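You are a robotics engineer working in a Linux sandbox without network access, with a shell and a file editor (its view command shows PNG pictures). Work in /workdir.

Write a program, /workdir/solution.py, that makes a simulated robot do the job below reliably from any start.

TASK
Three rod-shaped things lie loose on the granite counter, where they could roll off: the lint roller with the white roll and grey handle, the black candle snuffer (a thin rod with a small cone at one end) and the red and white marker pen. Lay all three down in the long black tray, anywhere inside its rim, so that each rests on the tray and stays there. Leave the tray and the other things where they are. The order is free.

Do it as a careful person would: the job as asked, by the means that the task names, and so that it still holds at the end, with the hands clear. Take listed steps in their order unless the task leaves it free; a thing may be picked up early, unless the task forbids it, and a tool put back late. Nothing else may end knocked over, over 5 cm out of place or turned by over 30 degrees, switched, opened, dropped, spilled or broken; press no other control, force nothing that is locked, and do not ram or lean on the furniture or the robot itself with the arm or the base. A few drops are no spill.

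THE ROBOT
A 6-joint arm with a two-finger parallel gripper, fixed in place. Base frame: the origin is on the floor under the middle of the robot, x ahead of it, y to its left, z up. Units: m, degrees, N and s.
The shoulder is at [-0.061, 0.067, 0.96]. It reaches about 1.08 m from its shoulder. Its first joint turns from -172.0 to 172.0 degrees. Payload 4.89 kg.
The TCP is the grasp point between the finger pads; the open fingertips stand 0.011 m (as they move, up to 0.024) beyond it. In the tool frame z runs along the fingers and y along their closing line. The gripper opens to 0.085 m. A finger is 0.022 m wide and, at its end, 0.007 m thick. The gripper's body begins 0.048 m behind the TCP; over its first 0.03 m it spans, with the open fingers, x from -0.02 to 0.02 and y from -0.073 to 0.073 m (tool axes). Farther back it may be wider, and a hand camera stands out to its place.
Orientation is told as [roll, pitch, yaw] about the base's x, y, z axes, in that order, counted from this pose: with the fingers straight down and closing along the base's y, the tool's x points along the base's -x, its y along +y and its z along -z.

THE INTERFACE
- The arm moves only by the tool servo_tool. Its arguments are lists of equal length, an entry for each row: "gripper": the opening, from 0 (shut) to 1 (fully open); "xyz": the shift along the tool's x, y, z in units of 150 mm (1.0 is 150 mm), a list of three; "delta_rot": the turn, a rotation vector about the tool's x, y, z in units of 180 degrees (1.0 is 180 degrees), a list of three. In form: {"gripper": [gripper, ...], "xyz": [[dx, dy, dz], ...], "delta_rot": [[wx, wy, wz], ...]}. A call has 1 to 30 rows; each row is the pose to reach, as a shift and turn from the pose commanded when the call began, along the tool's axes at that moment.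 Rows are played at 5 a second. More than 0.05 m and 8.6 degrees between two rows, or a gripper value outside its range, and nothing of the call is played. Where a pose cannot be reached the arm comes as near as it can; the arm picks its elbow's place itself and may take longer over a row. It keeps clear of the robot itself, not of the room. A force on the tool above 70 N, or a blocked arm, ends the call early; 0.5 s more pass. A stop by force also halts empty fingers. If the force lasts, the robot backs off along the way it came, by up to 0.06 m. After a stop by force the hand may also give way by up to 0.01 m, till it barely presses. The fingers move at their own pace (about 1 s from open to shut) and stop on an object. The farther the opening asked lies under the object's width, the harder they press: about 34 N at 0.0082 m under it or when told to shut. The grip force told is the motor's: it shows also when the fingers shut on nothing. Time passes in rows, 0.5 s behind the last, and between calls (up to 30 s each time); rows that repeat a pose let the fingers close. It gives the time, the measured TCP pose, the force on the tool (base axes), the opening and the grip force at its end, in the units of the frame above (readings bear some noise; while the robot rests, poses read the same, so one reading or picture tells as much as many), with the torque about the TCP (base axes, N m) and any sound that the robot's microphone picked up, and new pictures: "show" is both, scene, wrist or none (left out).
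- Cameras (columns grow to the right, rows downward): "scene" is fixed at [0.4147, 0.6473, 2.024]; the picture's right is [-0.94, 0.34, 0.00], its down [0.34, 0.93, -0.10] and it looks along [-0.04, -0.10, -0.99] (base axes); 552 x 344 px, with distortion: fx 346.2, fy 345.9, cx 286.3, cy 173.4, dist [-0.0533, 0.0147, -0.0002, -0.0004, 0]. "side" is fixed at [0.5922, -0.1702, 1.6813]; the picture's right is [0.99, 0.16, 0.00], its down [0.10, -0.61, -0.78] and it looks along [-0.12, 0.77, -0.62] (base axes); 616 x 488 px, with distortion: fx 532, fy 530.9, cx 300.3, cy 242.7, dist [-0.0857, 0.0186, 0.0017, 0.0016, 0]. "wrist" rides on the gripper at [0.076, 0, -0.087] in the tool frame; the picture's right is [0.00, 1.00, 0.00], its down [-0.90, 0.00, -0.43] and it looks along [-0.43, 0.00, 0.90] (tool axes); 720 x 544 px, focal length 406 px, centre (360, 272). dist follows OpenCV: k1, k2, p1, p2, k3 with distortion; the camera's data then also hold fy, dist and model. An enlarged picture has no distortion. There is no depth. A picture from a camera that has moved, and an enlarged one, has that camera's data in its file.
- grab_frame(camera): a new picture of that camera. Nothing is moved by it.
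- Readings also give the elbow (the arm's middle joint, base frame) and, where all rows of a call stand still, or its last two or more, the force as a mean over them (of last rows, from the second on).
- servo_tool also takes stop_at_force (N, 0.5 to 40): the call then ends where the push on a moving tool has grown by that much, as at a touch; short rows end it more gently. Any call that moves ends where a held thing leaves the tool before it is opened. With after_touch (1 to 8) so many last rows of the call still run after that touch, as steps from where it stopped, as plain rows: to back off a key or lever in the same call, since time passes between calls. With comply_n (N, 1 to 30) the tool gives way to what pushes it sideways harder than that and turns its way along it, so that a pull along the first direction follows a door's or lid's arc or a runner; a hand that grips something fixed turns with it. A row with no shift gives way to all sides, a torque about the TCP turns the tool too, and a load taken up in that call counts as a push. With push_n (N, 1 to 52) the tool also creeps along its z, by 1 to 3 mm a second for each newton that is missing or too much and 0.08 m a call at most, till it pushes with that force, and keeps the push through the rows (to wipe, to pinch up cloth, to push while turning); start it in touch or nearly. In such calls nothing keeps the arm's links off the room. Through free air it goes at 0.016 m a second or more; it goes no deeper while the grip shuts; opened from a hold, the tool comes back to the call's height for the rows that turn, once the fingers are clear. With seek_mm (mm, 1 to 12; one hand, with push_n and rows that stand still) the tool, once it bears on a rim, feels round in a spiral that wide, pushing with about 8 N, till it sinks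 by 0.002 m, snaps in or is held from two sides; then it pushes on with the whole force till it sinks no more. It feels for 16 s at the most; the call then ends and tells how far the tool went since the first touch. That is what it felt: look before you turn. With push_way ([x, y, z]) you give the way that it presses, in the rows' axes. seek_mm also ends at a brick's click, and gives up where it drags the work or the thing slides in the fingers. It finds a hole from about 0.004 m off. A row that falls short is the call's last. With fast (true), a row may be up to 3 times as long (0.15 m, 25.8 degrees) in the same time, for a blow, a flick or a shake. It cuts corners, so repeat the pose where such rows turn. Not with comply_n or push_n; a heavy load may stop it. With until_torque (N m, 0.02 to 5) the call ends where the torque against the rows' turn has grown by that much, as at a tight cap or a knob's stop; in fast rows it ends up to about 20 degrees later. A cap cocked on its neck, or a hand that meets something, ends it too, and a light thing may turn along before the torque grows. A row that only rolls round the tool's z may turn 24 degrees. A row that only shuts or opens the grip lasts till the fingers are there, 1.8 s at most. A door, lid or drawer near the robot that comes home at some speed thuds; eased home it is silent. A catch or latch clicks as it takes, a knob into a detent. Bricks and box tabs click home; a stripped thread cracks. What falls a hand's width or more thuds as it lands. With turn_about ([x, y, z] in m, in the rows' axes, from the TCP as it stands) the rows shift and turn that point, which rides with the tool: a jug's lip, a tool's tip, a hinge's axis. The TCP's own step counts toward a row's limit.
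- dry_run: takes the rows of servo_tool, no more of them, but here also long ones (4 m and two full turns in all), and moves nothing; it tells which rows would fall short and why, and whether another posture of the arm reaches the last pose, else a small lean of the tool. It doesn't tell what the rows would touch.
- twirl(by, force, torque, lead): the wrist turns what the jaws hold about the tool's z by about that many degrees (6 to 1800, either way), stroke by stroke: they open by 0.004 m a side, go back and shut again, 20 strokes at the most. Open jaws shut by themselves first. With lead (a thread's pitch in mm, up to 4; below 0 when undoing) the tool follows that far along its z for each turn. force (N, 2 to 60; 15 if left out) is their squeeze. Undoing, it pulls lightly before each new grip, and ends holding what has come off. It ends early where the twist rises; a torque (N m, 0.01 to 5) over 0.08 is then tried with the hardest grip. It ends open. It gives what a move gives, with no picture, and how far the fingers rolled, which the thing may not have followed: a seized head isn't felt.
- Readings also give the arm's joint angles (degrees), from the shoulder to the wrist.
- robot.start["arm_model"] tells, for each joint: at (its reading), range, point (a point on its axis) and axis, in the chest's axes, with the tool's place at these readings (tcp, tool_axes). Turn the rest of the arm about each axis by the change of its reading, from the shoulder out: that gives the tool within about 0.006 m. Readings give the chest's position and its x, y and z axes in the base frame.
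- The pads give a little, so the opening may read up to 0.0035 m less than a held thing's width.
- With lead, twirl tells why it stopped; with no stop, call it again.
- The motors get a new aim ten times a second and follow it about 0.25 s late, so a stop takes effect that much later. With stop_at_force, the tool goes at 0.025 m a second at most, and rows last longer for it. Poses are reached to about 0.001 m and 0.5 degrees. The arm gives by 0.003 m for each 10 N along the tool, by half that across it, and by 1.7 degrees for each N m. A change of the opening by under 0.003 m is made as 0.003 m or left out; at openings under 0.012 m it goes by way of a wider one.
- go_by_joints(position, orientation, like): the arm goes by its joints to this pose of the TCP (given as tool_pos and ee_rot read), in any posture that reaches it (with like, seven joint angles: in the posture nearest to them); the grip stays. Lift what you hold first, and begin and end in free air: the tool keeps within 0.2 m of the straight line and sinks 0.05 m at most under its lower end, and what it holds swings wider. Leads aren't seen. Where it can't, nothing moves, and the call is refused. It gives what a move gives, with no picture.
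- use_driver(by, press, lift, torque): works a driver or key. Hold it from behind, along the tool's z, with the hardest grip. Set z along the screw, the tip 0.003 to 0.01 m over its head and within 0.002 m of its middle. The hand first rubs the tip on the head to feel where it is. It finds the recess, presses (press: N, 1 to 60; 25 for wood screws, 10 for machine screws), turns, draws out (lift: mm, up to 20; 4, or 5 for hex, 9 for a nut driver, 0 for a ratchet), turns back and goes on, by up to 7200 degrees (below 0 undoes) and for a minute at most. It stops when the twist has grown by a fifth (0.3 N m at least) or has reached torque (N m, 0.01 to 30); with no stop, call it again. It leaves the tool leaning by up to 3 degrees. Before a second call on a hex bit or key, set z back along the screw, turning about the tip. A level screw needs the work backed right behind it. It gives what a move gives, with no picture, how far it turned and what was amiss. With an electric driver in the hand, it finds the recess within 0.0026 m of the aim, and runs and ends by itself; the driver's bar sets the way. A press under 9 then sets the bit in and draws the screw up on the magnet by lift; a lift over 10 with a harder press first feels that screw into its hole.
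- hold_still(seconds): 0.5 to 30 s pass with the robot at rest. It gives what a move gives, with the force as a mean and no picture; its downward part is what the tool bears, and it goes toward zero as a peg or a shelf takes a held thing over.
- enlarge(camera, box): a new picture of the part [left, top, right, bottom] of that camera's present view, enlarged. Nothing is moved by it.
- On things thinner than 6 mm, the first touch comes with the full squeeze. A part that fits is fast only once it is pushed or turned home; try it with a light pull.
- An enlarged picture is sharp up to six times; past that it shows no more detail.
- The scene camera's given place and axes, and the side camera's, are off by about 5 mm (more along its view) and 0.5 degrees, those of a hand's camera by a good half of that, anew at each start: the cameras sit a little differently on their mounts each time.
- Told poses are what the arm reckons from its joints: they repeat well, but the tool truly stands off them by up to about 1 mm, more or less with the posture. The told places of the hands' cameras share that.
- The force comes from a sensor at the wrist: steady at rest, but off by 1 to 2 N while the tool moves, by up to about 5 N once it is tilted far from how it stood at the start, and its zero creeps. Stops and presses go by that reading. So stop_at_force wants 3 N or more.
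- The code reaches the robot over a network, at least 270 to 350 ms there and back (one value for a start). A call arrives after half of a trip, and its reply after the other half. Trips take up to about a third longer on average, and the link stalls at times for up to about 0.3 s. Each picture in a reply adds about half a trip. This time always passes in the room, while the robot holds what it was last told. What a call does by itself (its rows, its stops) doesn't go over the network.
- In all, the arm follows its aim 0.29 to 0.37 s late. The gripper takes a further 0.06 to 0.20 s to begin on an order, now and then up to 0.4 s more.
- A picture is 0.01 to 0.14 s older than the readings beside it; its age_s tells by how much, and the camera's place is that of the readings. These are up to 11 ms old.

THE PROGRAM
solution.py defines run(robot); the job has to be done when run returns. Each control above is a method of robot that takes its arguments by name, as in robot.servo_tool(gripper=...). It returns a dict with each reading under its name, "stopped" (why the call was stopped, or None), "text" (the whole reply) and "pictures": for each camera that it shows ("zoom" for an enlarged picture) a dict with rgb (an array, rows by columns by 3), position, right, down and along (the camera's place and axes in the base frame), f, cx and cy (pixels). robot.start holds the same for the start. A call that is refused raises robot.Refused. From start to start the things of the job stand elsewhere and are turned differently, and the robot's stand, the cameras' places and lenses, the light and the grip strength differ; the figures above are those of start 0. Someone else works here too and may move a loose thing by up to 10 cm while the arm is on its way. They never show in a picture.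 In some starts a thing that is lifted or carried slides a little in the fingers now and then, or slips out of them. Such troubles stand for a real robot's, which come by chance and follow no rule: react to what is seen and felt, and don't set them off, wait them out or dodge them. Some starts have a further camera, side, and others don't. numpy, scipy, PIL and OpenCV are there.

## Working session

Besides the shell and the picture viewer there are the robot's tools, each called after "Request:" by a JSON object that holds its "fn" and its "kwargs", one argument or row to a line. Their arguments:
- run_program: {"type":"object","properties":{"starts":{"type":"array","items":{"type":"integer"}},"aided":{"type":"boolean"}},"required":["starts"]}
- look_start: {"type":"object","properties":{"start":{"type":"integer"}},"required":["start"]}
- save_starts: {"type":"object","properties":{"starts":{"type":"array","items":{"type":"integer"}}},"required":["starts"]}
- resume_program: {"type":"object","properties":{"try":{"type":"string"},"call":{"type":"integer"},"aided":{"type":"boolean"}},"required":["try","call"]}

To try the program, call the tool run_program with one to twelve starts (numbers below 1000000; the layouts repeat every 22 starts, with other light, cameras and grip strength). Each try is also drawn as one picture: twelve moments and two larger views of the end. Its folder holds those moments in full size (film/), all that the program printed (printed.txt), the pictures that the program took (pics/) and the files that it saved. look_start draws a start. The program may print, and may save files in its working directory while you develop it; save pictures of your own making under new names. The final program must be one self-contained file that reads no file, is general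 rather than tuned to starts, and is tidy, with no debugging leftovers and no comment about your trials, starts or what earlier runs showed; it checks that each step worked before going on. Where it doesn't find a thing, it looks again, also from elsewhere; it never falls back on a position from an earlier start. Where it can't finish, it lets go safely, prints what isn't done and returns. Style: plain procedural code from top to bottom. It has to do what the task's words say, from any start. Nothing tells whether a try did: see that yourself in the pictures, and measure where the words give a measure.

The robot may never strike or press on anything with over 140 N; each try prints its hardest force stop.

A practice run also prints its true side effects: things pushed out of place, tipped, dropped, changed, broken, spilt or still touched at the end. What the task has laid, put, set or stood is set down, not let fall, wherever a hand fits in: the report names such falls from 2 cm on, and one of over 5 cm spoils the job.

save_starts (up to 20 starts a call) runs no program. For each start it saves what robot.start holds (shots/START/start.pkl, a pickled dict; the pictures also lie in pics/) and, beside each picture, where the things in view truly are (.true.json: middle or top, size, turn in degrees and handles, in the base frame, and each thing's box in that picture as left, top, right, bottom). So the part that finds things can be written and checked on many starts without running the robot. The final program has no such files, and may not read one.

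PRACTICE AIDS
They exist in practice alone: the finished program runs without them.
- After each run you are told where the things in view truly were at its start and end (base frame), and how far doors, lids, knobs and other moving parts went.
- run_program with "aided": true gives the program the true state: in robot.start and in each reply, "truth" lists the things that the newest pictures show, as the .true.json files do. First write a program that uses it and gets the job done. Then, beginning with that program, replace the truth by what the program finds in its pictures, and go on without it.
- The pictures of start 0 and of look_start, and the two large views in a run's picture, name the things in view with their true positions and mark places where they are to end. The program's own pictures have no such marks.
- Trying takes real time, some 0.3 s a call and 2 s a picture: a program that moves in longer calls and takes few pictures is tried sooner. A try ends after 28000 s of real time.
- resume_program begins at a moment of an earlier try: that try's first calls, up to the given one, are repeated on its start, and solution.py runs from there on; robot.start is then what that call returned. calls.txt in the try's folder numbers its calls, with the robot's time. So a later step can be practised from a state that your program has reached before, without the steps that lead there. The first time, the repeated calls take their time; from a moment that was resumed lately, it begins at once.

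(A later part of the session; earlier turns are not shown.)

```bash
cd /workdir && sed -n 620,1146p solution.py
```

```text
def granite_pairs(pictures, counter):
    """For each two pictures, the pixels at which they show the same spots of the granite."""
    x, y = np.meshgrid(np.arange(-0.4, 0.55, 0.001), np.arange(0, 0.35, 0.001))
    grid = placed(counter, np.stack([x, y, 0 * x], -1))
    pixels = [np.float32(project(camera_of(picture), grid)) for picture in pictures]
    flats = [cv2.remap(log_colours(picture)[..., 0], at, None, cv2.INTER_CUBIC)
             for picture, at in zip(pictures, pixels)]
    flats = [flat - cv2.GaussianBlur(flat, (0, 0), 6) for flat in flats]
    for i, j in itertools.combinations(range(len(pictures)), 2):
        pairs = []
        for row, column in itertools.product(*(range(36, size - 36, 25) for size in x.shape)):
            patch = flats[i][row - 16:row + 17, column - 16:column + 17]
            if 0.03 < patch.std() < 0.3:
                around = flats[j][row - 36:row + 37, column - 36:column + 37]
                _, best, _, (right, down) = cv2.minMaxLoc(cv2.matchTemplate(around, patch, cv2.TM_CCOEFF_NORMED))
                if best > 0.85:
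                    pairs.append([pixels[i][row, column], pixels[j][row + down - 20, column + right - 20]])
        if pairs:
            yield pictures[i], pictures[j], *np.swapaxes(pairs, 0, 1)


def calibrate(pictures, counter):
    """How the hand's camera sits on its mount: so that all pictures agree on where the granite's spots are."""
    pairs = list(granite_pairs(pictures, counter))

    def misses(mount):
        apart = [onto_counter(camera_of(one, mount), here) - onto_counter(camera_of(other, mount), there)
                 for one, other, here, there in pairs]
        return np.concatenate([0.2 * mount] + [miss[:, :2].ravel() for miss in apart])

    return least_squares(misses, np.zeros(6), loss="cauchy", f_scale=0.0007, x_scale=0.003, gtol=None).x


# ---------------------------------------------------------------- planning


def between(corners):
    """Poses at short steps along straight legs through the corners."""
    legs = []
    for start, goal in zip(corners, corners[1:]):
        steps = max(np.linalg.norm(goal[:3] - start[:3]) / 0.012, abs(goal[3:] - start[3:]).max() / (5 * DEG))
        legs.append(np.linspace(start, goal, int(steps) + 2))
    return np.vstack(legs)


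def sweep(start, goal):
    """About how far the ends of a held rod move between two poses."""
    return np.linalg.norm(goal[:3] - start[:3]) + 0.1 * np.linalg.norm(goal[3:] - start[3:])


def stops_along(start, route):
    """The route, cut into legs in which no part of a held rod moves far."""
    return [stop for here, goal in zip([start, *route], route)
            for stop in np.linspace(here, goal, int(sweep(here, goal) / LEG) + 2)[1:]]


def plan_route(world, start, goal, gap, without=(), load=None):
    """The poses to pass on the way to the goal, straight or by a detour; none if there is no way."""
    prisms = obstacles(world, without)
    wanted = min(0.008, robot_room(np.array([start, goal]), gap, prisms, load).min() - 0.001)
    if robot_room(between([start, goal]), gap, prisms, load).min() >= wanted:
        return [goal]
    rises = (0, 0.03, 0.07, 0.15) if load is None else (0, 0.03)
    shifts = np.array(list(itertools.product((0, -0.06, 0.06), (0, -0.04, 0.04, -0.1, -0.2), rises)))
    shifts = turned(world["counter"], shifts[np.argsort(np.linalg.norm(shifts, axis=1) + 3 * shifts[:, 2])])
    routes = []
    for shift, way, turns in itertools.product(shifts, (0.5, 0.25, 0.75, 0.05, 0.95), ((0, 0), (1, 1), (0, 1))):
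        vias = [start + np.array([way] * 3 + [turn] * 3) * (goal - start) + np.r_[shift, 0, 0, 0] for turn in turns]
        if load is None or local(world["counter"], vias[0][:3])[1] > 0.04:
            routes.append([start, *vias, goal])
    routes = np.array(routes).reshape(-1, 4, 6)
    for share, leg in itertools.product((0.5, 0.8, 0.2), (1, 0, 2)):
        if len(routes):
            poses = routes[:, leg] + share * (routes[:, leg + 1] - routes[:, leg])
            routes = routes[robot_room(poses, gap, prisms, load) >= wanted]
    for route in routes[:40]:
        if robot_room(between(route), gap, prisms, load).min() >= wanted:
            return list(route[1:])
    return []


def width_at(name, spot):
    return 2 * axis_at(name, spot)[2]


def release_gap(width):
    return max(width + 0.009, 0.014)


def facing_out(poses):
    """The same poses, with their yaws counted near the direction in which the arm reaches."""
    ahead = np.arctan2(poses[..., 1], poses[..., 0])
    poses[..., 3] = ahead + wrap(poses[..., 3] - ahead)
    return poses


def grip_poses(name, place, grips):
    """The hand's poses that hold the rod at its place by the grips (n, 5) of one spot."""
    _, yaw, roll, pitch, setback = grips.T
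    point, way, _ = axis_at(name, grips[0, 0])
    x, y, z = turned(place, way)
    square = np.arctan2(y, x) + np.arcsin(np.clip(z / np.hypot(x, y) * np.tan(roll) * np.cos(yaw), -1, 1))
    poses = np.c_[np.tile(placed(place, [point]), (len(grips), 1)), square + yaw, roll, pitch]
    return backed_off(facing_out(poses), setback[:, None])


def poses_for(slots, place, pose):
    """The hand's poses that bring a thing to the slots, if at this pose it holds it at this place."""
    turn = axes_of(slots) @ axes_of(place).T
    angles = Rotation.from_matrix(turn @ tool_axes(pose) @ FINGERS_DOWN).as_euler("ZXY")
    return facing_out(np.c_[slots[:, :3] + turn @ (pose[:3] - place[:3]), angles])


def load_of(name, place, pose):
    """The balls of the rod in the tool frame, when the hand at this pose holds it at this place."""
    balls = balls_of(name)
    balls[:, :3] = (placed(place, balls[:, :3]) - pose[:3]) @ tool_axes(pose)
    return balls


def list_grips(world, name, without=()):
    """Distinct ways to take the rod, the best first: dicts of cost, grip, opening, pose, place and load."""
    place, others = world[name], obstacles(world, [name, *without])
    deepest, found = min(0.018, nearest_rest(name, place)[0] + 0.004), []
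    for spot, spare in itertools.product(SPOTS[name], (0.018, 0.009)):
        width = width_at(name, spot)
        gap = max(width + spare, 0.014)
        grips = np.array(list(itertools.product([spot], (0, np.pi), ROLLS, PITCHES, [0])))
        poses = grip_poses(name, place, grips)
        lowest = poses[:, 2] - np.maximum(tip_drop(poses, gap), tip_drop(poses, width))
        setback = (ground_under(world, poses) + TIP_CLEARANCE - lowest) / -tool_axes(poses)[:, 2, 2]
        grips[:, 4] = np.maximum(setback, tip_depth(width) - deepest)
        bite = np.maximum(tip_depth(width) - grips[:, 4], 1e-4)
        poses = grip_poses(name, place, grips)
        free = np.min([robot_room(backed_off(poses, back), gap, others) for back in (0, 0.02, 0.045)]
                      + [robot_room(backed_off(poses, HOVER), FULL_GAP, others),
                         robot_room(raised(poses, CARRY_HEIGHTS[0]), width, others),
                         room(on_hand(poses, hand_balls(gap)), prisms_of(name, place))], 0)
        cost = (tightness(free) + 45 * abs(spot - SPOTS[name][0]) + 60 * (0.018 - spare) + 0.006 / bite
                + 3 * grips[:, 2] ** 2 + 2 * grips[:, 3] ** 2)
        found += [{"name": name, "cost": cost[i], "grip": grips[i], "width": width, "gap": gap, "pose": poses[i]}
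                  for i in np.flatnonzero((free > LEAST_ROOM) & (bite > 0.0015))]
    distinct = []
    for way in sorted(found, key=lambda way: way["cost"]):
        differences = (abs(way["grip"] - other["grip"]).dot([0, 1, 1.2, 1, 0]) for other in distinct)
        if len(distinct) < 24 and all(difference > 0.16 for difference in differences):
            distinct.append(dict(way, place=place, load=load_of(name, place, way["pose"])))
    return distinct


def list_slots(world, name, others):
    """Places for the rod in the tray, its balls and the fingertips' at each, and what each place costs."""
    balls = balls_of(name)
    reach = TRAY_INNER[0] - (abs(balls[:, 0]) + balls[:, 3]).max() - 0.016
    yaws = np.add.outer((0, 180), (-6, -3, 0, 3, 6)).ravel() * DEG
    slots = spread_over(raised(world["tray"], TRAY_FLOOR), np.linspace(-reach, reach, 5), np.linspace(-0.03, 0.03, 11),
                        yaws, nearest_rest(name, world[name]))
    point, _, radius = axis_at(name, SPOTS[name][0])
    beside = np.outer((-1, 1), Rotation.from_euler("x", -slots[0, 5]).apply([0, radius + 0.005, 0]))
    balls = np.vstack([balls, np.c_[point + beside, (0.008, 0.008)]])
    balls = np.concatenate([placed(slots, balls[:, :3]), np.tile(balls[:, 3:], (len(slots), 1, 1))], -1)
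    free = room(balls, others)
    cost = tightness(free)
    if name == "lint roller":  # best at the near end, so that it need not pass over the others
        distance = np.linalg.norm(slots[:, :2] - world[name][:2], axis=1)
        cost += 10 * (distance - distance.min())
    fit = free >= min(0.006, free.max() - 0.002)
    return slots[fit], balls[fit].astype(np.float32), cost[fit]


def list_layings(world, name, ways, others):
    """What it costs to lay the rod in each slot by each way of holding it, and the hand's pose for that."""
    slots, balls, slot_cost = list_slots(world, name, others)
    held, costs, poses = [], [], []
    for way in ways:
        lean = way["grip"][2] * np.cos(way["grip"][1])
        for spin in sorted({0, lean, 2 * lean}) if name in ROUND else [0]:
            pose = poses_for(slots, world[name] + [0, 0, 0, 0, 0, spin], way["pose"])
            fall = np.maximum(COUNTER_Z + TRAY_FLOOR + tip_drop(pose, release_gap(way["width"])) - pose[:, 2], 0)
            pose[:, 2] += fall
            free = np.minimum(robot_room(pose, release_gap(way["width"]), others, way["load"]),
                              robot_room(raised(pose, CARRY_HEIGHTS[1]), way["width"], others))
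            turn = abs(pose[:, 3] - way["pose"][3])
            cost = way["cost"] + slot_cost + tightness(free) + 3 * pose[:, 4] ** 2 + 0.3 * turn
            held.append(way)
            costs.append(np.where((fall < 0.01) & (free > LEAST_ROOM), cost + 600 * fall, NO_WAY))
            poses.append(pose)
    return {"slots": slots, "balls": balls, "ways": held, "costs": np.array(costs), "poses": np.array(poses)}


def cost_of_the_rest(layings):
    """For each slot of the first rod, the cost of the best way to lay the later rods beside it."""
    total = np.zeros([len(laying["slots"]) for laying in layings], np.float32)
    for i, later in enumerate(layings[1:], 1):
        total += later["costs"].min(0).reshape([-1 if k == i else 1 for k in range(len(layings))])
        xs, ys, _, radii = np.moveaxis(later["balls"], -1, 0)
        for j, earlier in enumerate(layings[:i]):
            apart = np.ones((total.shape[j], total.shape[i]), np.float32)
            for x, y, _, radius in earlier["balls"][:, :-2].transpose(1, 2, 0)[..., None, None]:
                apart = np.minimum(apart, (np.sqrt((x - xs) ** 2 + (y - ys) ** 2) - radius - radii).min(-1))
            total += tightness(apart).reshape([total.shape[k] if k in (i, j) else 1 for k in range(len(layings))])
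    return total.reshape(len(total), -1).min(1)


def plan_carry(world, way, goal):
    """The lowest clear route for the held rod to a pose right above the goal; empty if there is none."""
    name, start, load, width = way["name"], way["pose"], way["load"], way["width"]
    others = obstacles(world, [name])
    lowest = (on_hand(start[None], load)[0, :, 2] - load[:, 3]).min() - COUNTER_Z
    for height in CARRY_HEIGHTS:
        lifted, above = raised(start, max(height - lowest, 0.015)), raised(goal, height - TRAY_FLOOR)
        lifts = robot_room(between([start, lifted]), width, others, load)
        sinks = robot_room(between([above, goal]), width, others, load)
        if lifts.min() < min(lifts[0], LEAST_ROOM) - 0.001 or sinks.min() < 0.001:
            break
        route = min(lifts[-1], sinks[0]) > 0.005 and plan_route(world, lifted, above, width, [name], load)
        if route:
            return [lifted] + route
    return []


def plan_transfer(world, name, ways, later):
    """The best of the ways to hold the rod, with its slot, route and last pose; None if none will do."""
    others = obstacles(world, [name, *later])
    layings = [list_layings(world, name, ways, others)] if ways else []
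    for other in later:
        grips = list_grips(world, other, RODS)
        layings += [list_layings(world, other, grips, others)] if ways and grips else []
    if not layings:
        return None
    first = layings[0]
    costs = np.where(first["costs"] < NO_WAY, first["costs"] + cost_of_the_rest(layings), np.inf)
    plans = []
    for _ in range(25):
        row, slot = np.unravel_index(np.argmin(costs), costs.shape)
        if len(plans) == 4 or costs[row, slot] >= min([plan["cost"] for plan in plans], default=np.inf):
            break
        way, goal = first["ways"][row], first["poses"][row, slot]
        route = plan_carry(world, way, goal)
        if route:
            extra_height = max(pose[2] for pose in route) - goal[2] - CARRY_HEIGHTS[0]
            plans.append(dict(way, cost=costs[row, slot] + 40 * max(extra_height, 0), slot=first["slots"][slot],
                              route=route, goal=goal))
        costs[row, abs(first["poses"][row] - goal).dot([1, 1, 0, 0.1, 0, 0]) < 0.06] = np.inf
    return min(plans, key=lambda plan: plan["cost"], default=None)


def resting_poses(world, plan):
    """The hand's poses that set the held rod down: at either end of its route, and in the clear along it."""
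    name, place, pose = plan["name"], plan["place"], plan["pose"]
    height, tilt, _ = nearest_rest(name, place)
    places = np.array([carried(place, pose, stop) for stop in stops_along(pose, plan["route"])])
    places[:, 2], places[:, 4] = ground_under(world, places) + height, tilt
    poses = poses_for(places, place, pose)
    free = robot_room(poses, release_gap(plan["width"]), obstacles(world, [name]), load_of(name, place, pose))
    from_edge = local(world["counter"], placed(places, balls_of(name)[:, :3]))[..., 1].min(1)
    return [pose, plan["goal"], *poses[(free > 0.006) & (from_edge > 0.02)]]


def plan_put_down(world, plan, here, goals):
    """The nearest of the goals to which the held rod has a way, and the route; else the pose right below."""
    for goal in sorted(goals, key=lambda goal: sweep(here, goal)):
        if sweep(here, raised(goal, here[2] - goal[2])) < 0.01:
            return goal, []
        route = plan_carry(world, dict(plan, pose=here), raised(goal, plan["sag"]))
        if route:
            return goal, route
    return raised(here, plan["pose"][2] - here[2]), []


# ---------------------------------------------------------------- moving


def hand_pose(job):
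    reading = job["reading"]
    yaw, roll, pitch = Rotation.from_euler("xyz", reading["ee_rot"], degrees=True).as_euler("ZXY")
    bearing = reading["joint angles"][0] * DEG
    return np.r_[reading["tool_pos"], bearing + wrap(yaw - bearing), roll, pitch]


def play(job, poses, gaps, **options):
    """Send the poses as rows; tells whether all of them were played."""
    gaps = np.broadcast_to(gaps, len(poses))
    for first in range(0, len(poses), 30):
        here, rows = hand_pose(job), poses[first:first + 30]
        axes = tool_axes(here)
        try:
            job["reading"] = job["robot"].servo_tool(
                gripper=(gaps[first:first + 30] / FULL_GAP).tolist(),
                xyz=((rows[:, :3] - here[:3]) @ axes / 0.15).tolist(),
                delta_rot=(Rotation.from_matrix(axes.T @ tool_axes(rows)).as_rotvec() / np.pi).tolist(),
                **options)
        except job["robot"].Refused as refusal:
            print("A move was refused:", refusal)
            return False
        if job["reading"]["stopped"]:
            return False
    return True


def move(job, goal, gap, step=0.04, **options):
    """Go straight to the goal, starting and ending softly, by at most this step in a row."""
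    start = hand_pose(job)
    turn = np.linalg.norm(goal[3:] - start[3:]) + abs(goal[4:] - start[4:]).max()
    rows = max(np.linalg.norm(goal[:3] - start[:3]) / step, turn / (7.5 * DEG))
    speeds = np.ones(int(rows) + 3)
    speeds[[0, -1]], speeds[[1, -2]] = 0.3, 0.7
    shares = np.r_[np.cumsum(speeds) / speeds.sum(), 1]
    return play(job, start + shares[:, None] * (goal - start), gap, **options)


def follow(job, route, gap, step=0.04):
    return all(abs(pose - hand_pose(job)).max() < 0.004 or move(job, pose, gap, step) for pose in route)


def set_gap(job, gaps):
    """Stand still and take the fingers through these openings."""
    play(job, np.tile(hand_pose(job), (len(gaps), 1)), np.array(gaps))


def travel(job, world, goal):
    """Take the open, empty hand to the goal; tells whether it got there."""
    route = plan_route(world, hand_pose(job), goal, FULL_GAP)
    return bool(route) and follow(job, route, FULL_GAP)


def take_picture(job):
    picture = job["robot"].grab_frame(camera="wrist")["pictures"]["wrist"]
    return dict(picture, pose=hand_pose(job), gap=job["reading"]["finger_gap"])


def look(job, load=()):
    return view_of(take_picture(job), job["mount"], load)


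def look_from(job, world, lookouts, back=0.0):
    """Take a picture from each of the lookouts that the hand can get to, keeping this far back from it."""
    counter, spots = world["counter"], np.array(lookouts, float)
    yaws, pitches = counter[3] + (90 + spots[:, 3]) * DEG, spots[:, 4] * DEG
    poses = np.c_[placed(counter, spots[:, :3]), yaws, 0 * yaws, pitches]
    poses = backed_off(facing_out(poses), back)
    poses = poses[robot_room(poses, FULL_GAP, obstacles(world)) > 0.005]
    return [take_picture(job) for pose in poses if travel(job, world, pose)]


# ---------------------------------------------------------------- the job
# The job holds the robot, its last reading, its camera's mount, the rods laid and the grips that failed.
# The world holds the place of each thing that has been found.


def find_counter(job, world):
    """Place the counter roughly, without moving; tells whether it was found."""
    robot, views = job["robot"], []
    places = np.vstack([spread_over(np.array([0, 0, COUNTER_Z, yaw, 0, 0]), np.arange(-0.3, 0.31, 0.03),
                                    np.arange(0.4, 1.0, 0.025), [0]) for yaw in np.arange(0, 360, 3) * DEG])
    for camera in ["scene", *robot.start["pictures"]]:
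        views.append(view_of(robot.grab_frame(camera=camera)["pictures"][camera]))
        place, score = climb("counter", search("counter", places, views, 0.008), views, [(0.016, 40), *STAGES[:2]])
        if score > FOUND["counter"]:
            world["counter"] = place
            return True
    return False


def survey(job, world):
    """Look over the counter and place all things anew, looking from more sides where that is needed."""
    pictures = look_from(job, world, LOOKOUTS) or [take_picture(job)]
    first = "mount" not in job
    if first:
        job["mount"] = calibrate(pictures, world["counter"])
    views, further = [view_of(picture, job["mount"]) for picture in pictures], None
    if first:
        shifts = np.arange(-0.04, 0.041, 0.01)
        around = spread_over(world["counter"], shifts, shifts, np.arange(-2, 3) * DEG)
        world["counter"], _ = climb("counter", around, views, STAGES)
    for name in [*STANDING, "tray", *RODS]:
        place, score = locate(world, name, views)
        if score < FOUND[name] and further is None:
            further = look_from(job, world, FURTHER_LOOKOUTS)
            views += [view_of(picture, job["mount"]) for picture in further]
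            place, score = locate(world, name, views)
        world[name] = place
        if name in RODS and tuple(place[4:]) != RESTS[name][0][1:]:
            spot = local(world["counter"], place[:3])
            closer = look_from(job, world, [(*spot, *angles) for angles in CLOSER_LOOKS], 0.17)
            world[name], score = locate(world, name, views + [view_of(picture, job["mount"]) for picture in closer])
        if score < FOUND[name]:
            del world[name]


def unchanged(job, world, wanted, load=()):
    """Whether a new picture shows the wanted thing at its place, and no other clearly away from its own."""
    views = [look(job, load)]
    shifts = np.arange(-0.11, 0.111, 0.01)
    for name, place in world.items():
        if name != "counter" and not (len(load) and name in RODS):
            yaws = [0] if name in STANDING else np.arange(-42, 43, 7) * DEG
            around = spread_over(place * [1, 1, 1, 1, 0, 0], shifts, shifts, yaws, (0, *place[4:]))
            _, there = climb(name, search(name, around, views, 0.004), views, STAGES[1:])
            _, here = climb(name, place[None], views, STAGES[-1:])
            if there > here + (0.12 if name == wanted else 0.3):
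                return False
    return True


def next_plan(job, world):
    """The plan for the next rod that can be laid; None if there is none."""
    if "tray" not in world:
        return None
    left = [name for name in RODS if name in world and not (name in job["laid"] and lies_in_tray(world, name))]
    for name in sorted(left, key=lambda name: -ground_under(world, world[name])):
        ways = list_grips(world, name)
        for way, missed in itertools.product(ways, job["missed"]):
            way["cost"] += 2 * (abs(way["pose"] - missed).dot([1, 1, 1, 0.1, 0.1, 0.1]) < 0.015)
        later = [other for other in left if other != name and not lies_in_tray(world, other)]
        plan = plan_transfer(world, name, ways, later)
        if plan:
            return plan
    return None


def holds(job, plan):
    return abs(job["reading"]["finger_gap"] - plan["width"]) < max(0.3 * plan["width"], 0.003)


def let_go(job, world, gap):
    """Open the fingers a little, draw them back as far as there is room, and open them fully."""
    set_gap(job, [gap, gap])
    here = hand_pose(job)
    ways_out = np.array([backed_off(here, HOVER), backed_off(here, 0.06), raised(here, 0.05), backed_off(here, 0.03)])
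    move(job, ways_out[np.minimum(robot_room(ways_out, FULL_GAP, obstacles(world)), 0.006).argmax()], gap, 0.015)
    set_gap(job, [FULL_GAP])


def take(job, world, plan):
    """Go to the rod and grip it; tells whether it is held as planned."""
    name, gap = plan["name"], plan["gap"]
    if travel(job, world, backed_off(plan["pose"], HOVER)) and unchanged(job, world, name):
        set_gap(job, [gap])
        if move(job, plan["pose"], gap, 0.005, stop_at_force=6) and unchanged(job, world, name):
            set_gap(job, [0, 0])
            if holds(job, plan) and unchanged(job, world, name):
                held = carried(plan["place"], plan["pose"], hand_pose(job))
                plan.update(outline=outline_of(name, held, look(job)), sag=0.0)
                return True
        let_go(job, world, gap)
    job["missed"].append(plan["pose"])
    return False


def has_slid(job, plan):
    """Look whether the held rod has slid or swung in the fingers; if so, note in the plan how it hangs now."""
    name, pose = plan["name"], hand_pose(job)
    place = carried(plan["place"], plan["pose"], pose)
    slid = slid_place(name, place, pose, plan["outline"], look(job))
    if slid is not None:
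        plan.update(slid=(slid, pose), sag=max(underside(name, place) - underside(name, slid), 0),
                    load=np.vstack([plan["load"], load_of(name, slid, pose)]))
    return slid is not None


def carry(job, plan):
    """Take the held rod along its route, leg by leg; tells whether it got there, still held as it was taken."""
    return all(move(job, stop, 0, 0.025) and holds(job, plan) and not has_slid(job, plan)
               for stop in stops_along(hand_pose(job), plan["route"]))


def lower(job, plan, goal):
    """Lower the held rod until it bears; tells whether that was near the goal."""
    move(job, raised(goal, 0.008), 0, 0.005, stop_at_force=4)
    if holds(job, plan):
        move(job, raised(goal, -0.012), 0, 0.001, stop_at_force=3)
    return holds(job, plan) and hand_pose(job)[2] < goal[2] + SAG


def put_down(job, world, plan):
    """Set the held rod down where it was taken or, if it has slid, at the nearest clear spot and level."""
    slid = "slid" in plan or has_slid(job, plan)
    goal, route = plan_put_down(world, plan, hand_pose(job), resting_poses(world, plan) if slid else [plan["pose"]])
    if not follow(job, route, 0, 0.025):
        goal = raised(hand_pose(job), goal[2] - hand_pose(job)[2])
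    landed_early = holds(job, plan) and not lower(job, plan, goal)
    if slid and landed_early and holds(job, plan):
        level = poses_for(carried(plan["place"], plan["pose"], goal)[None], *plan["slid"])[0]
        free = robot_room(between([hand_pose(job), level]), plan["width"], obstacles(world, [plan["name"]])).min()
        if free > 0 and move(job, raised(level, 0.02), 0, 0.005):
            lower(job, plan, level)


def lay(job, world, plan):
    """Carry the held rod to its slot and set it down; tells whether all went as planned."""
    name = plan["name"]
    job["laid"].discard(name)
    if carry(job, plan) and unchanged(job, world, "tray", plan["load"]) and lower(job, plan, plan["goal"]):
        world[name] = plan["slot"]
        job["laid"].add(name)
    elif holds(job, plan):
        put_down(job, world, plan)
    let_go(job, world, release_gap(plan["width"]))
    return name in job["laid"] and unchanged(job, world, name)


def run(robot):
    job, world = {"robot": robot, "reading": robot.start, "laid": set(), "missed": []}, {}
    if not find_counter(job, world):
        print("Not done: the counter was not found, so nothing was laid in the tray.")
        return
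    survey(job, world)
    stuck = 0
    for _ in range(ROUNDS):
        plan = next_plan(job, world)
        if not plan:
            stuck += 1
            if stuck > 3 or all(lies_in_tray(world, name) for name in RODS):
                break
            if stuck > 1:  # what is in the tray may be in the way, so it is laid anew
                job["laid"].clear()
        while plan and take(job, world, plan) and lay(job, world, plan):
            plan = next_plan(job, world)
        survey(job, world)
    for name in ["tray", *RODS]:
        if name not in world:
            print(f"Not done: the {name} was not found.")
        elif name in RODS and not lies_in_tray(world, name):
            print(f"Not done: the {name} does not lie in the tray.")
        elif name in RODS:
            print(f"The {name} lies in the tray.")
```

Request:
{"fn": "run_program", "kwargs": {
  "starts": [76,77,78,79,80,81,82,83,84,85,86,87],
  "aided": false
}}

```text
start 76: the program ran to its end; ended at 314 s after 160 calls; force stops 0; side effects: none; picture: runs/019_start76/film.png
truly, at the start (base frame, m): candle snuffer middle [0.417, 0.7, 0.956], turned -45.0 degrees; black tray top [0.768, 0.363, 0.938], turned -45.0 degrees; lint roller middle [0.564, 0.725, 0.96], turned 177.0 degrees; marker pen middle [0.537, 0.545, 0.943], turned -52.0 degrees
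truly, at the end (base frame, m): candle snuffer middle [0.792, 0.298, 0.96], turned -42.0 degrees; black tray top [0.768, 0.363, 0.938], turned -45.0 degrees; lint roller middle [0.727, 0.405, 0.964], turned 132.0 degrees; marker pen middle [0.854, 0.301, 0.947], turned -51.0 degrees; long black tray middle [0.768, 0.363, 0.945], turned -45.0 degrees; pottery penguin middle [0.824, 0.446, 0.994], turned -75.0 degrees
The marker pen lies in the tray.
The candle snuffer lies in the tray.
The lint roller lies in the tray.

start 77: the program ran to its end; ended at 256 s after 157 calls; force stops 0; side effects: none; picture: runs/019_start77/film.png
truly, at the start (base frame, m): candle snuffer middle [0.507, 0.662, 0.956], turned -127.0 degrees; black tray top [0.822, 0.309, 0.938], turned -45.0 degrees; lint roller middle [0.718, 0.652, 0.96], turned -132.0 degrees; marker pen middle [0.596, 0.496, 0.943], turned -173.0 degrees; cookie tin lid middle [0.462, 0.74, 1.155], turned -45.0 degrees
truly, at the end (base frame, m): candle snuffer middle [0.823, 0.267, 0.96], turned -43.0 degrees; black tray top [0.822, 0.309, 0.938], turned -45.0 degrees; lint roller middle [0.783, 0.353, 0.964], turned 132.0 degrees; marker pen middle [0.91, 0.249, 0.947], turned 131.0 degrees; long black tray middle [0.822, 0.309, 0.945], turned -45.0 degrees; pottery penguin middle [0.878, 0.392, 0.994], turned -75.0 degrees
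The marker pen lies in the tray.
The candle snuffer lies in the tray.
The lint roller lies in the tray.

start 78: the program ran to its end; ended at 358 s after 185 calls; force stops 0; side effects: none; picture: runs/019_start78/film.png
truly, at the start (base frame, m): candle snuffer middle [0.298, 0.717, 0.956], turned -37.0 degrees; black tray top [0.632, 0.429, 0.938], turned -45.0 degrees; lint roller middle [0.424, 0.778, 0.96], turned -45.0 degrees; marker pen middle [0.466, 0.623, 0.943], turned 45.0 degrees; long black tray middle [0.632, 0.429, 0.945], turned -45.0 degrees; pottery penguin middle [0.688, 0.511, 0.994], turned -75.0 degrees; ceramic cottage middle [0.603, 0.741, 1.354], turned -45.0 degrees
truly, at the end (base frame, m): candle snuffer middle [0.567, 0.453, 0.96], turned 132.0 degrees; black tray top [0.632, 0.429, 0.938], turned -45.0 degrees; lint roller middle [0.672, 0.385, 0.964], turned -42.0 degrees; marker pen middle [0.571, 0.513, 0.947], turned -39.0 degrees; long black tray middle [0.632, 0.429, 0.945], turned -45.0 degrees; pottery penguin middle [0.688, 0.511, 0.994], turned -75.0 degrees
The marker pen lies in the tray.
The candle snuffer lies in the tray.
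The lint roller lies in the tray.

start 79: the program ran to its end; ended at 268 s after 151 calls; force stops 0; side effects: none; picture: runs/019_start79/film.png
truly, at the start (base frame, m): candle snuffer middle [0.373, 0.708, 0.956], turned -49.0 degrees; black tray top [0.689, 0.442, 0.938], turned -45.0 degrees; lint roller middle [0.478, 0.785, 0.96], turned -31.0 degrees; marker pen middle [0.523, 0.636, 0.943], turned 45.0 degrees
truly, at the end (base frame, m): candle snuffer middle [0.757, 0.42, 0.96], turned -47.0 degrees; black tray top [0.689, 0.442, 0.938], turned -45.0 degrees; lint roller middle [0.648, 0.483, 0.964], turned 138.0 degrees; marker pen middle [0.751, 0.355, 0.947], turned -39.0 degrees; long black tray middle [0.689, 0.442, 0.945], turned -45.0 degrees; pottery penguin middle [0.746, 0.524, 0.994], turned -75.0 degrees
The marker pen lies in the tray.
The candle snuffer lies in the tray.
The lint roller lies in the tray.

start 80: the program ran to its end; ended at 265 s after 150 calls; force stops 0; side effects: none; picture: runs/019_start80/film.png
truly, at the start (base frame, m): candle snuffer middle [0.453, 0.664, 0.956], turned -27.0 degrees; black tray top [0.743, 0.388, 0.938], turned -45.0 degrees; lint roller middle [0.584, 0.744, 0.96], turned -50.0 degrees; marker pen middle [0.577, 0.583, 0.943], turned 45.0 degrees; long black tray middle [0.743, 0.388, 0.945], turned -45.0 degrees
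truly, at the end (base frame, m): candle snuffer middle [0.767, 0.324, 0.96], turned -42.0 degrees; black tray top [0.743, 0.388, 0.938], turned -45.0 degrees; lint roller middle [0.702, 0.427, 0.964], turned 132.0 degrees; marker pen middle [0.83, 0.326, 0.947], turned -51.0 degrees; long black tray middle [0.743, 0.388, 0.945], turned -45.0 degrees; pottery penguin middle [0.799, 0.471, 0.994], turned -75.0 degrees
The marker pen lies in the tray.
The candle snuffer lies in the tray.
The lint roller lies in the tray.

start 81: the program ran to its end; ended at 277 s after 153 calls; force stops 0; side effects: none; picture: runs/019_start81/film.png
truly, at the start (base frame, m): candle snuffer middle [0.428, 0.76, 0.956], turned -45.0 degrees; black tray top [0.779, 0.423, 0.938], turned -45.0 degrees; lint roller middle [0.582, 0.783, 0.96], turned -46.0 degrees; marker pen middle [0.572, 0.623, 0.943], turned -85.0 degrees
truly, at the end (base frame, m): candle snuffer middle [0.803, 0.357, 0.96], turned -42.0 degrees; black tray top [0.779, 0.423, 0.938], turned -45.0 degrees; lint roller middle [0.739, 0.463, 0.964], turned 132.0 degrees; marker pen middle [0.865, 0.362, 0.947], turned -51.0 degrees; long black tray middle [0.779, 0.423, 0.945], turned -45.0 degrees; pottery penguin middle [0.836, 0.505, 0.994], turned -75.0 degrees
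The marker pen lies in the tray.
The candle snuffer lies in the tray.
The lint roller lies in the tray.

start 82: the program ran to its end; ended at 303 s after 156 calls; force stops 0; side effects: none; picture: runs/019_start82/film.png
truly, at the start (base frame, m): candle snuffer middle [0.476, 0.739, 0.956], turned -34.0 degrees; black tray top [0.751, 0.451, 0.938], turned -45.0 degrees; lint roller middle [0.543, 0.8, 0.96], turned -45.0 degrees; marker pen middle [0.585, 0.646, 0.943], turned 45.0 degrees
truly, at the end (base frame, m): candle snuffer middle [0.685, 0.476, 0.96], turned 132.0 degrees; black tray top [0.751, 0.451, 0.938], turned -45.0 degrees; lint roller middle [0.792, 0.41, 0.964], turned -42.0 degrees; marker pen middle [0.691, 0.537, 0.947], turned -39.0 degrees; long black tray middle [0.751, 0.451, 0.945], turned -45.0 degrees; pottery penguin middle [0.807, 0.533, 0.994], turned -75.0 degrees
The marker pen lies in the tray.
The candle snuffer lies in the tray.
The lint roller lies in the tray.

start 83: the program ran to its end; ended at 254 s after 140 calls; force stops 0; side effects: none; picture: runs/019_start83/film.png
truly, at the start (base frame, m): candle snuffer middle [0.327, 0.719, 0.956], turned -45.0 degrees; black tray top [0.678, 0.383, 0.938], turned -45.0 degrees; lint roller middle [0.587, 0.683, 0.96], turned 155.0 degrees; marker pen middle [0.449, 0.562, 0.943], turned 144.0 degrees; long black tray middle [0.678, 0.383, 0.945], turned -45.0 degrees; left stocking holder middle [0.768, -0.137, 0.893], turned -45.0 degrees; pottery penguin middle [0.734, 0.465, 0.994], turned -75.0 degrees
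truly, at the end (base frame, m): candle snuffer middle [0.746, 0.359, 0.96], turned -48.0 degrees; black tray top [0.678, 0.383, 0.938], turned -45.0 degrees; lint roller middle [0.64, 0.425, 0.964], turned 138.0 degrees; marker pen middle [0.742, 0.298, 0.947], turned 141.0 degrees; long black tray middle [0.678, 0.383, 0.945], turned -45.0 degrees; pottery penguin middle [0.734, 0.465, 0.994], turned -75.0 degrees
The marker pen lies in the tray.
The candle snuffer lies in the tray.
The lint roller lies in the tray.

start 84: the program ran to its end; ended at 266 s after 149 calls; force stops 0; side effects: none; picture: runs/019_start84/film.png
truly, at the start (base frame, m): candle snuffer middle [0.311, 0.736, 0.956], turned -45.0 degrees; black tray top [0.662, 0.399, 0.938], turned -45.0 degrees; lint roller middle [0.453, 0.658, 0.96], turned 43.0 degrees; marker pen middle [0.496, 0.593, 0.943], turned 45.0 degrees; cookie tin lid middle [0.301, 0.83, 1.155], turned -45.0 degrees; tall cookie tin middle [0.301, 0.83, 1.048], turned -45.0 degrees
truly, at the end (base frame, m): candle snuffer middle [0.729, 0.376, 0.96], turned -47.0 degrees; black tray top [0.662, 0.399, 0.938], turned -45.0 degrees; lint roller middle [0.621, 0.441, 0.964], turned 138.0 degrees; marker pen middle [0.724, 0.312, 0.947], turned -39.0 degrees; long black tray middle [0.662, 0.399, 0.945], turned -45.0 degrees; pottery penguin middle [0.717, 0.482, 0.994], turned -75.0 degrees
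The marker pen lies in the tray.
The candle snuffer lies in the tray.
The lint roller lies in the tray.

start 85: the program ran to its end; ended at 283 s after 160 calls; force stops 0; side effects: none; picture: runs/019_start85/film.png
truly, at the start (base frame, m): candle snuffer middle [0.399, 0.789, 0.956], turned -45.0 degrees; black tray top [0.75, 0.453, 0.938], turned -45.0 degrees; lint roller middle [0.542, 0.802, 0.96], turned -45.0 degrees; marker pen middle [0.623, 0.678, 0.943], turned 58.0 degrees
truly, at the end (base frame, m): candle snuffer middle [0.817, 0.429, 0.96], turned -48.0 degrees; black tray top [0.75, 0.453, 0.938], turned -45.0 degrees; lint roller middle [0.711, 0.497, 0.964], turned 138.0 degrees; marker pen middle [0.81, 0.367, 0.947], turned -39.0 degrees; long black tray middle [0.75, 0.453, 0.945], turned -45.0 degrees; pottery penguin middle [0.805, 0.535, 0.994], turned -75.0 degrees
The marker pen lies in the tray.
The candle snuffer lies in the tray.
The lint roller lies in the tray.

start 86: the program ran to its end; ended at 334 s after 179 calls; force stops 0; side effects: none; picture: runs/019_start86/film.png
truly, at the start (base frame, m): candle snuffer middle [0.372, 0.745, 0.956], turned -45.0 degrees; black tray top [0.723, 0.409, 0.938], turned -45.0 degrees; lint roller middle [0.515, 0.758, 0.96], turned -45.0 degrees; marker pen middle [0.53, 0.578, 0.943], turned 23.0 degrees; cookie tin lid middle [0.362, 0.84, 1.155], turned -45.0 degrees
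truly, at the end (base frame, m): candle snuffer middle [0.79, 0.386, 0.96], turned -48.0 degrees; black tray top [0.723, 0.409, 0.938], turned -45.0 degrees; lint roller middle [0.682, 0.45, 0.964], turned 138.0 degrees; marker pen middle [0.785, 0.322, 0.947], turned -39.0 degrees; long black tray middle [0.723, 0.409, 0.945], turned -45.0 degrees; pottery penguin middle [0.779, 0.491, 0.994], turned -75.0 degrees
The marker pen lies in the tray.
The candle snuffer lies in the tray.
The lint roller lies in the tray.

start 87: the program ran to its end; ended at 267 s after 156 calls; force stops 0; side effects: none; picture: runs/019_start87/film.png
truly, at the start (base frame, m): candle snuffer middle [0.356, 0.761, 0.956], turned -45.0 degrees; black tray top [0.707, 0.424, 0.938], turned -45.0 degrees; lint roller middle [0.499, 0.774, 0.96], turned -45.0 degrees; marker pen middle [0.513, 0.612, 0.943], turned 26.0 degrees
truly, at the end (base frame, m): candle snuffer middle [0.774, 0.402, 0.96], turned -48.0 degrees; black tray top [0.707, 0.424, 0.938], turned -45.0 degrees; lint roller middle [0.665, 0.465, 0.964], turned 139.0 degrees; marker pen middle [0.768, 0.339, 0.947], turned -39.0 degrees; long black tray middle [0.707, 0.424, 0.945], turned -45.0 degrees; pottery penguin middle [0.763, 0.506, 0.994], turned -75.0 degrees
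The marker pen lies in the tray.
The candle snuffer lies in the tray.
The lint roller lies in the tray.
```

```bash
cd /workdir && cat > /tmp/chk.py <<'E'
import numpy as np
D={76:((.768,.363),(.792,.298,-42),(.727,.405,132),(.854,.301,-51)),
77:((.822,.309),(.823,.267,-43),(.783,.353,132),(.91,.249,131)),
78:((.632,.429),(.567,.453,132),(.672,.385,-42),(.571,.513,-39)),
79:((.689,.442),(.757,.42,-47),(.648,.483,138),(.751,.355,-39)),
80:((.743,.388),(.767,.324,-42),(.702,.427,132),(.83,.326,-51)),
81:((.779,.423),(.803,.357,-42),(.739,.463,132),(.865,.362,-51)),
82:((.751,.451),(.685,.476,132),(.792,.41,-42),(.691,.537,-39)),
83:((.678,.383),(.746,.359,-48),(.64,.425,138),(.742,.298,141)),
84:((.662,.399),(.729,.376,-47),(.621,.441,138),(.724,.312,-39)),
85:((.75,.453),(.817,.429,-48),(.711,.497,138),(.81,.367,-39)),
86:((.723,.409),(.79,.386,-48),(.682,.45,138),(.785,.322,-39)),
87:((.707,.424),(.774,.402,-48),(.665,.465,139),(.768,.339,-39))}
a=np.radians(-45);R=np.array([[np.cos(a),-np.sin(a)],[np.sin(a),np.cos(a)]])
for s,(t,*rods) in D.items():
    out=[]
    for (x,y,yaw),(h,r) in zip(rods,((.112,.0164),(.108,.0264),(.0675,.0096))):
        d=np.array([np.cos(np.radians(yaw)),np.sin(np.radians(yaw))]);n=np.array([-d[1],d[0]])
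        c=np.array([[x,y]+i*h*d+j*r*n for i in(-1,1) for j in(-1,1)])
        out.append(((np.array([.193,.053])-abs((c-t)@R)).min()*1000).round(1))
    print(s,"least margin to inner rim, mm (snuffer, roller, marker):",out)
E
python /tmp/chk.py; sed -n 1,200p runs/019_start78/calls.txt | cut -c1-200
```

```text
76 least margin to inner rim, mm (snuffer, roller, marker): [np.float64(1.8), np.float64(20.3), np.float64(19.4)]
77 least margin to inner rim, mm (snuffer, roller, marker): [np.float64(3.7), np.float64(17.4), np.float64(18.9)]
78 least margin to inner rim, mm (snuffer, roller, marker): [np.float64(1.8), np.float64(18.2), np.float64(20.1)]
79 least margin to inner rim, mm (snuffer, roller, marker): [np.float64(0.2), np.float64(21.0), np.float64(18.7)]
80 least margin to inner rim, mm (snuffer, roller, marker): [np.float64(2.5), np.float64(19.6), np.float64(18.7)]
81 least margin to inner rim, mm (snuffer, roller, marker): [np.float64(1.1), np.float64(21.0), np.float64(18.7)]
82 least margin to inner rim, mm (snuffer, roller, marker): [np.float64(1.8), np.float64(21.0), np.float64(18.0)]
83 least margin to inner rim, mm (snuffer, roller, marker): [np.float64(-0.4), np.float64(18.2), np.float64(19.5)]
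84 least margin to inner rim, mm (snuffer, roller, marker): [np.float64(1.6), np.float64(20.3), np.float64(18.7)]
85 least margin to inner rim, mm (snuffer, roller, marker): [np.float64(0.4), np.float64(17.4), np.float64(18.0)]
86 least margin to inner rim, mm (snuffer, roller, marker): [np.float64(-0.4), np.float64(21.0), np.float64(18.7)]
87 least margin to inner rim, mm (snuffer, roller, marker): [np.float64(-1.1), np.float64(18.4), np.float64(19.4)]
1 0.2 s grab_frame
2 4.2 s servo_tool
3 4.6 s grab_frame
4 7.7 s servo_tool
5 8.0 s grab_frame
6 11.5 s servo_tool
7 11.8 s grab_frame
8 16.6 s servo_tool
9 16.9 s grab_frame
10 20.2 s servo_tool
11 20.6 s grab_frame
12 33.7 s servo_tool
13 34.0 s grab_frame
14 36.4 s servo_tool
15 41.8 s servo_tool
16 42.2 s grab_frame
17 44.0 s servo_tool
18 47.0 s servo_tool
19 48.7 s servo_tool
20 51.4 s servo_tool
21 51.7 s grab_frame
22 54.8 s servo_tool
23 55.2 s grab_frame
24 58.6 s servo_tool
25 59.0 s grab_frame
26 63.7 s servo_tool
27 64.0 s grab_frame
28 67.3 s servo_tool
29 67.7 s grab_frame
30 79.8 s servo_tool
31 80.2 s grab_frame
32 82.7 s servo_tool
33 87.8 s servo_tool
34 88.2 s grab_frame
35 90.9 s servo_tool
36 91.2 s grab_frame
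37 92.2 s grab_frame
38 94.4 s servo_tool
39 94.7 s grab_frame
40 97.0 s servo_tool
41 97.4 s grab_frame
42 99.6 s servo_tool
43 100.0 s grab_frame
44 102.3 s servo_tool
45 102.7 s grab_frame
46 105.0 s servo_tool
47 105.4 s grab_frame
48 107.7 s servo_tool
49 108.0 s grab_frame
50 110.3 s servo_tool
51 110.6 s grab_frame
52 111.3 s grab_frame
53 114.5 s servo_tool
54 117.8 s servo_tool
55 119.5 s servo_tool
56 122.4 s servo_tool
57 124.4 s servo_tool
58 124.7 s grab_frame
59 128.9 s servo_tool
60 129.2 s grab_frame
61 132.0 s servo_tool
62 137.3 s servo_tool
63 137.6 s grab_frame
64 140.0 s servo_tool
65 140.4 s grab_frame
66 141.4 s grab_frame
67 143.5 s servo_tool
68 143.8 s grab_frame
69 145.9 s servo_tool
70 146.2 s grab_frame
71 148.5 s servo_tool
72 148.9 s grab_frame
73 151.2 s servo_tool
74 151.5 s grab_frame
75 153.9 s servo_tool
76 154.2 s grab_frame
77 156.5 s servo_tool
78 156.8 s grab_frame
79 159.1 s servo_tool
80 159.5 s grab_frame
81 161.8 s servo_tool
82 162.1 s grab_frame
83 164.4 s servo_tool
84 164.7 s grab_frame
85 167.1 s servo_tool
86 167.4 s grab_frame
87 169.7 s servo_tool
88 170.1 s grab_frame
89 172.4 s servo_tool
90 172.7 s grab_frame
91 175.1 s servo_tool
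92 175.4 s grab_frame
93 177.7 s servo_tool
94 178.1 s grab_frame
95 180.3 s servo_tool
96 180.7 s grab_frame
97 182.9 s servo_tool
98 183.3 s grab_frame
99 185.6 s servo_tool
100 187.5 s servo_tool
101 191.1 s servo_tool
102 194.3 s servo_tool
103 195.8 s servo_tool
104 198.6 s servo_tool
105 200.7 s servo_tool
106 205.2 s servo_tool
107 205.6 s grab_frame
108 208.7 s servo_tool
109 209.0 s grab_frame
110 212.6 s servo_tool
111 212.9 s grab_frame
112 217.6 s servo_tool
113 217.9 s grab_frame
114 221.2 s servo_tool
115 221.5 s grab_frame
116 235.3 s servo_tool
117 235.6 s grab_frame
118 238.3 s servo_tool
119 243.5 s servo_tool
120 243.8 s grab_frame
121 246.2 s servo_tool
122 246.5 s grab_frame
123 247.5 s grab_frame
124 249.7 s servo_tool
125 250.1 s grab_frame
126 252.2 s servo_tool
127 252.5 s grab_frame
128 253.2 s grab_frame
129 256.4 s servo_tool
130 259.8 s servo_tool
131 262.0 s servo_tool
132 264.8 s servo_tool
133 266.9 s servo_tool
134 267.3 s grab_frame
135 275.0 s servo_tool
136 275.3 s grab_frame
137 277.4 s servo_tool
138 282.9 s servo_tool
139 283.3 s grab_frame
140 286.4 s servo_tool
141 286.8 s grab_frame
142 287.8 s grab_frame
143 290.1 s servo_tool
144 290.4 s grab_frame
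145 292.8 s servo_tool
146 293.1 s grab_frame
147 295.4 s servo_tool
148 295.7 s grab_frame
149 298.1 s servo_tool
150 298.4 s grab_frame
151 300.8 s servo_tool
152 301.1 s grab_frame
153 303.5 s servo_tool
154 303.9 s grab_frame
155 306.3 s servo_tool
156 306.6 s grab_frame
157 309.0 s servo_tool
158 309.4 s grab_frame
159 311.7 s servo_tool
160 312.0 s grab_frame
161 314.2 s servo_tool
162 314.5 s grab_frame
163 316.9 s servo_tool
164 317.2 s grab_frame
165 319.5 s servo_tool
166 319.9 s grab_frame
167 322.2 s servo_tool
168 322.6 s grab_frame
169 323.2 s grab_frame
170 326.4 s servo_tool
171 330.0 s servo_tool
172 331.5 s servo_tool
173 334.2 s servo_tool
174 335.8 s servo_tool
175 336.1 s grab_frame
176 341.2 s servo_tool
177 341.6 s grab_frame
178 344.7 s servo_tool
179 345.0 s grab_frame
180 348.5 s servo_tool
181 348.8 s grab_frame
182 353.5 s servo_tool
183 353.9 s grab_frame
184 357.2 s servo_tool
185 357.5 s grab_frame
```

View /workdir/runs/019_start78/film.png

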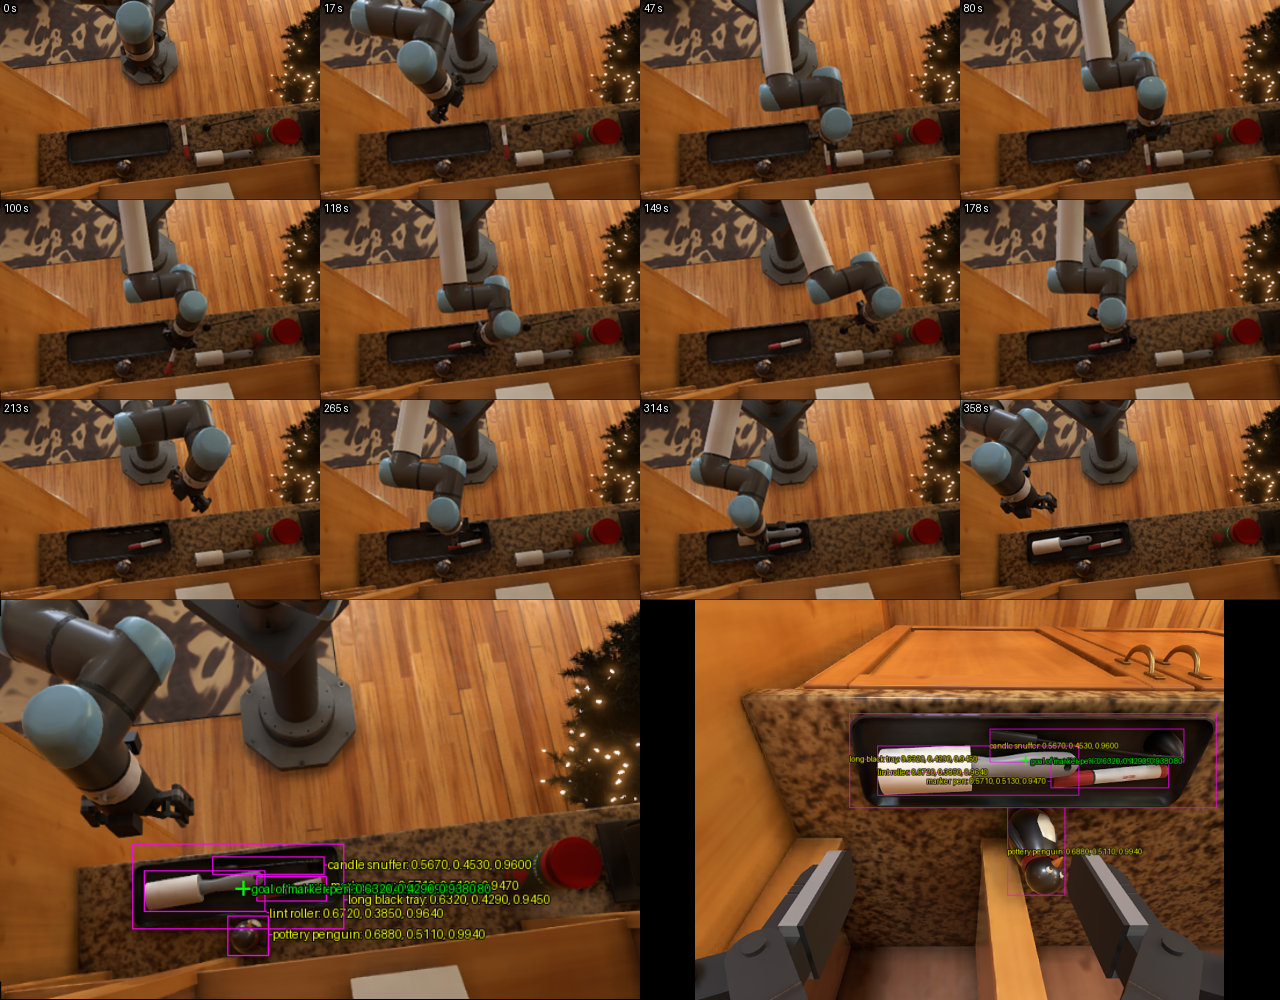

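```bash
cd /workdir && cat >> /tmp/chk.py <<'E'
print("snuffer with its real shape (handle r 5.7 mm at -0.112, cone r 16.4 mm at +0.084..0.095)")
for s,(t,(x,y,yaw),*_) in D.items():
    d=np.array([np.cos(np.radians(yaw)),np.sin(np.radians(yaw))]);n=np.array([-d[1],d[0]])
    c=np.array([[x,y]+h*d+j*r*n for h,r in((-.112,.0057),(.075,.0164),(.112,.0164)) for j in(-1,1)])
    print(s,((np.array([.193,.053])-abs((c-t)@R)).min()*1000).round(1))
E
python /tmp/chk.py | tail -13
python - <<'E'
import re
for s in range(76,88):
    L=[l.split() for l in open(f'/workdir/runs/019_start{s}/calls.txt')]
    st=''.join('g' if l[3]=='grab_frame' else 's' for l in L)
    # mark long pauses (planning after a survey)
    out=''
    for i,(c,l) in enumerate(zip(st,L)):
        if i and float(l[1])-float(L[i-1][1])>9.5: out+=f' |{l[0]}| '
        out+=c
    out=re.sub(r'(sg){3,}',lambda m:f'[{len(m.group())//2}sg]',out)
    print(s,out)
E
ls runs/019_start78/pics | head -5; ls runs/019_start78/pics | wc -l; cat runs/019_start78/pics/$(ls runs/019_start78/pics | grep json | sed -n 8p)
```

```text
snuffer with its real shape (handle r 5.7 mm at -0.112, cone r 16.4 mm at +0.084..0.095)
76 11.6
77 10.2
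78 11.6
79 6.7
80 12.3
81 10.8
82 11.6
83 9.4
84 8.1
85 10.1
86 9.4
87 8.7
76 g[5sg] |12| sgssgsss[5sg] |30| sgssgsgg[12sg]gsssssgssgssgsgg[14sg]gsssssgssgssgsgg[11sg]gssss[6sg]
77 g[5sg] |12| sgssgsgg[14sg]gsssssgssgssgsgg[18sg]gsssssgsgssgsgg[13sg]gssss[6sg]
78 g[5sg] |12| sgssgsss[5sg] |30| sgssgsgg[7sg]gsssssgsgssgsgg[16sg]sssssss[5sg] |116| sgssgsggsgsggsssssgsgssgsgg[13sg]gssss[6sg]
79 g[5sg] |12| sgssgsgg[13sg]gsssssgsgssgsgg[14sg]gsssssgssgssgsgg[15sg]gssss[6sg]
80 g[5sg] |12| sgssgsgg[14sg]gsssssgsgssgsgg[12sg]gsssssgsgssgsgg[16sg]gssss[6sg]
81 g[5sg] |12| sgssgsgg[13sg]gsssssgsgssgsgg[14sg]gsssssgssgssgsgg[16sg]gssss[6sg]
82 g[5sg] |12| sgssgsss[5sg] |30| sgssgsgg[7sg]gsssssgsgssgsgg[15sg]gsssssgsgssgsgg[14sg]gssss[6sg]
83 g[5sg] |12| sgssgsgg[10sg]gsssssgsgssgsgg[16sg]gsssssgsssgssgsgg[10sg]gssss[6sg]
84 g[5sg] |12| sgssgsgg[14sg]gsssssgsgssgsgg[16sg]gsssssgssgssgsgg[11sg]gssss[6sg]
85 g[5sg] |12| sgssgsgg[14sg]gsssssgsgssgsgg[16sg]gsssssgsssgssgsgg[16sg]gssss[6sg]
86 g[5sg] |12| sgssgsss[5sg] |30| sgssgsgg[14sg]gsssssgsgssgsgg[16sg]gsssssgssgssgsgg[17sg]gssss[6sg]
87 g[5sg] |12| sgssgsgg[12sg]gsssssgsgssgsgg[16sg]gsssssgsssgssgsgg[16sg]gssss[6sg]
000_scene.json
000_scene.png
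000_side.json
000_side.png
000_wrist.json
172
{"position": [0.5245, 0.346, 1.2768], "right": [-0.9865, -0.1637, -0.0015], "down": [-0.1344, 0.8042, 0.5791], "along": [-0.0937, 0.5715, -0.8152], "f": 406.1, "cx": 360.0, "cy": 272.0, "age_s": 0.127}
```

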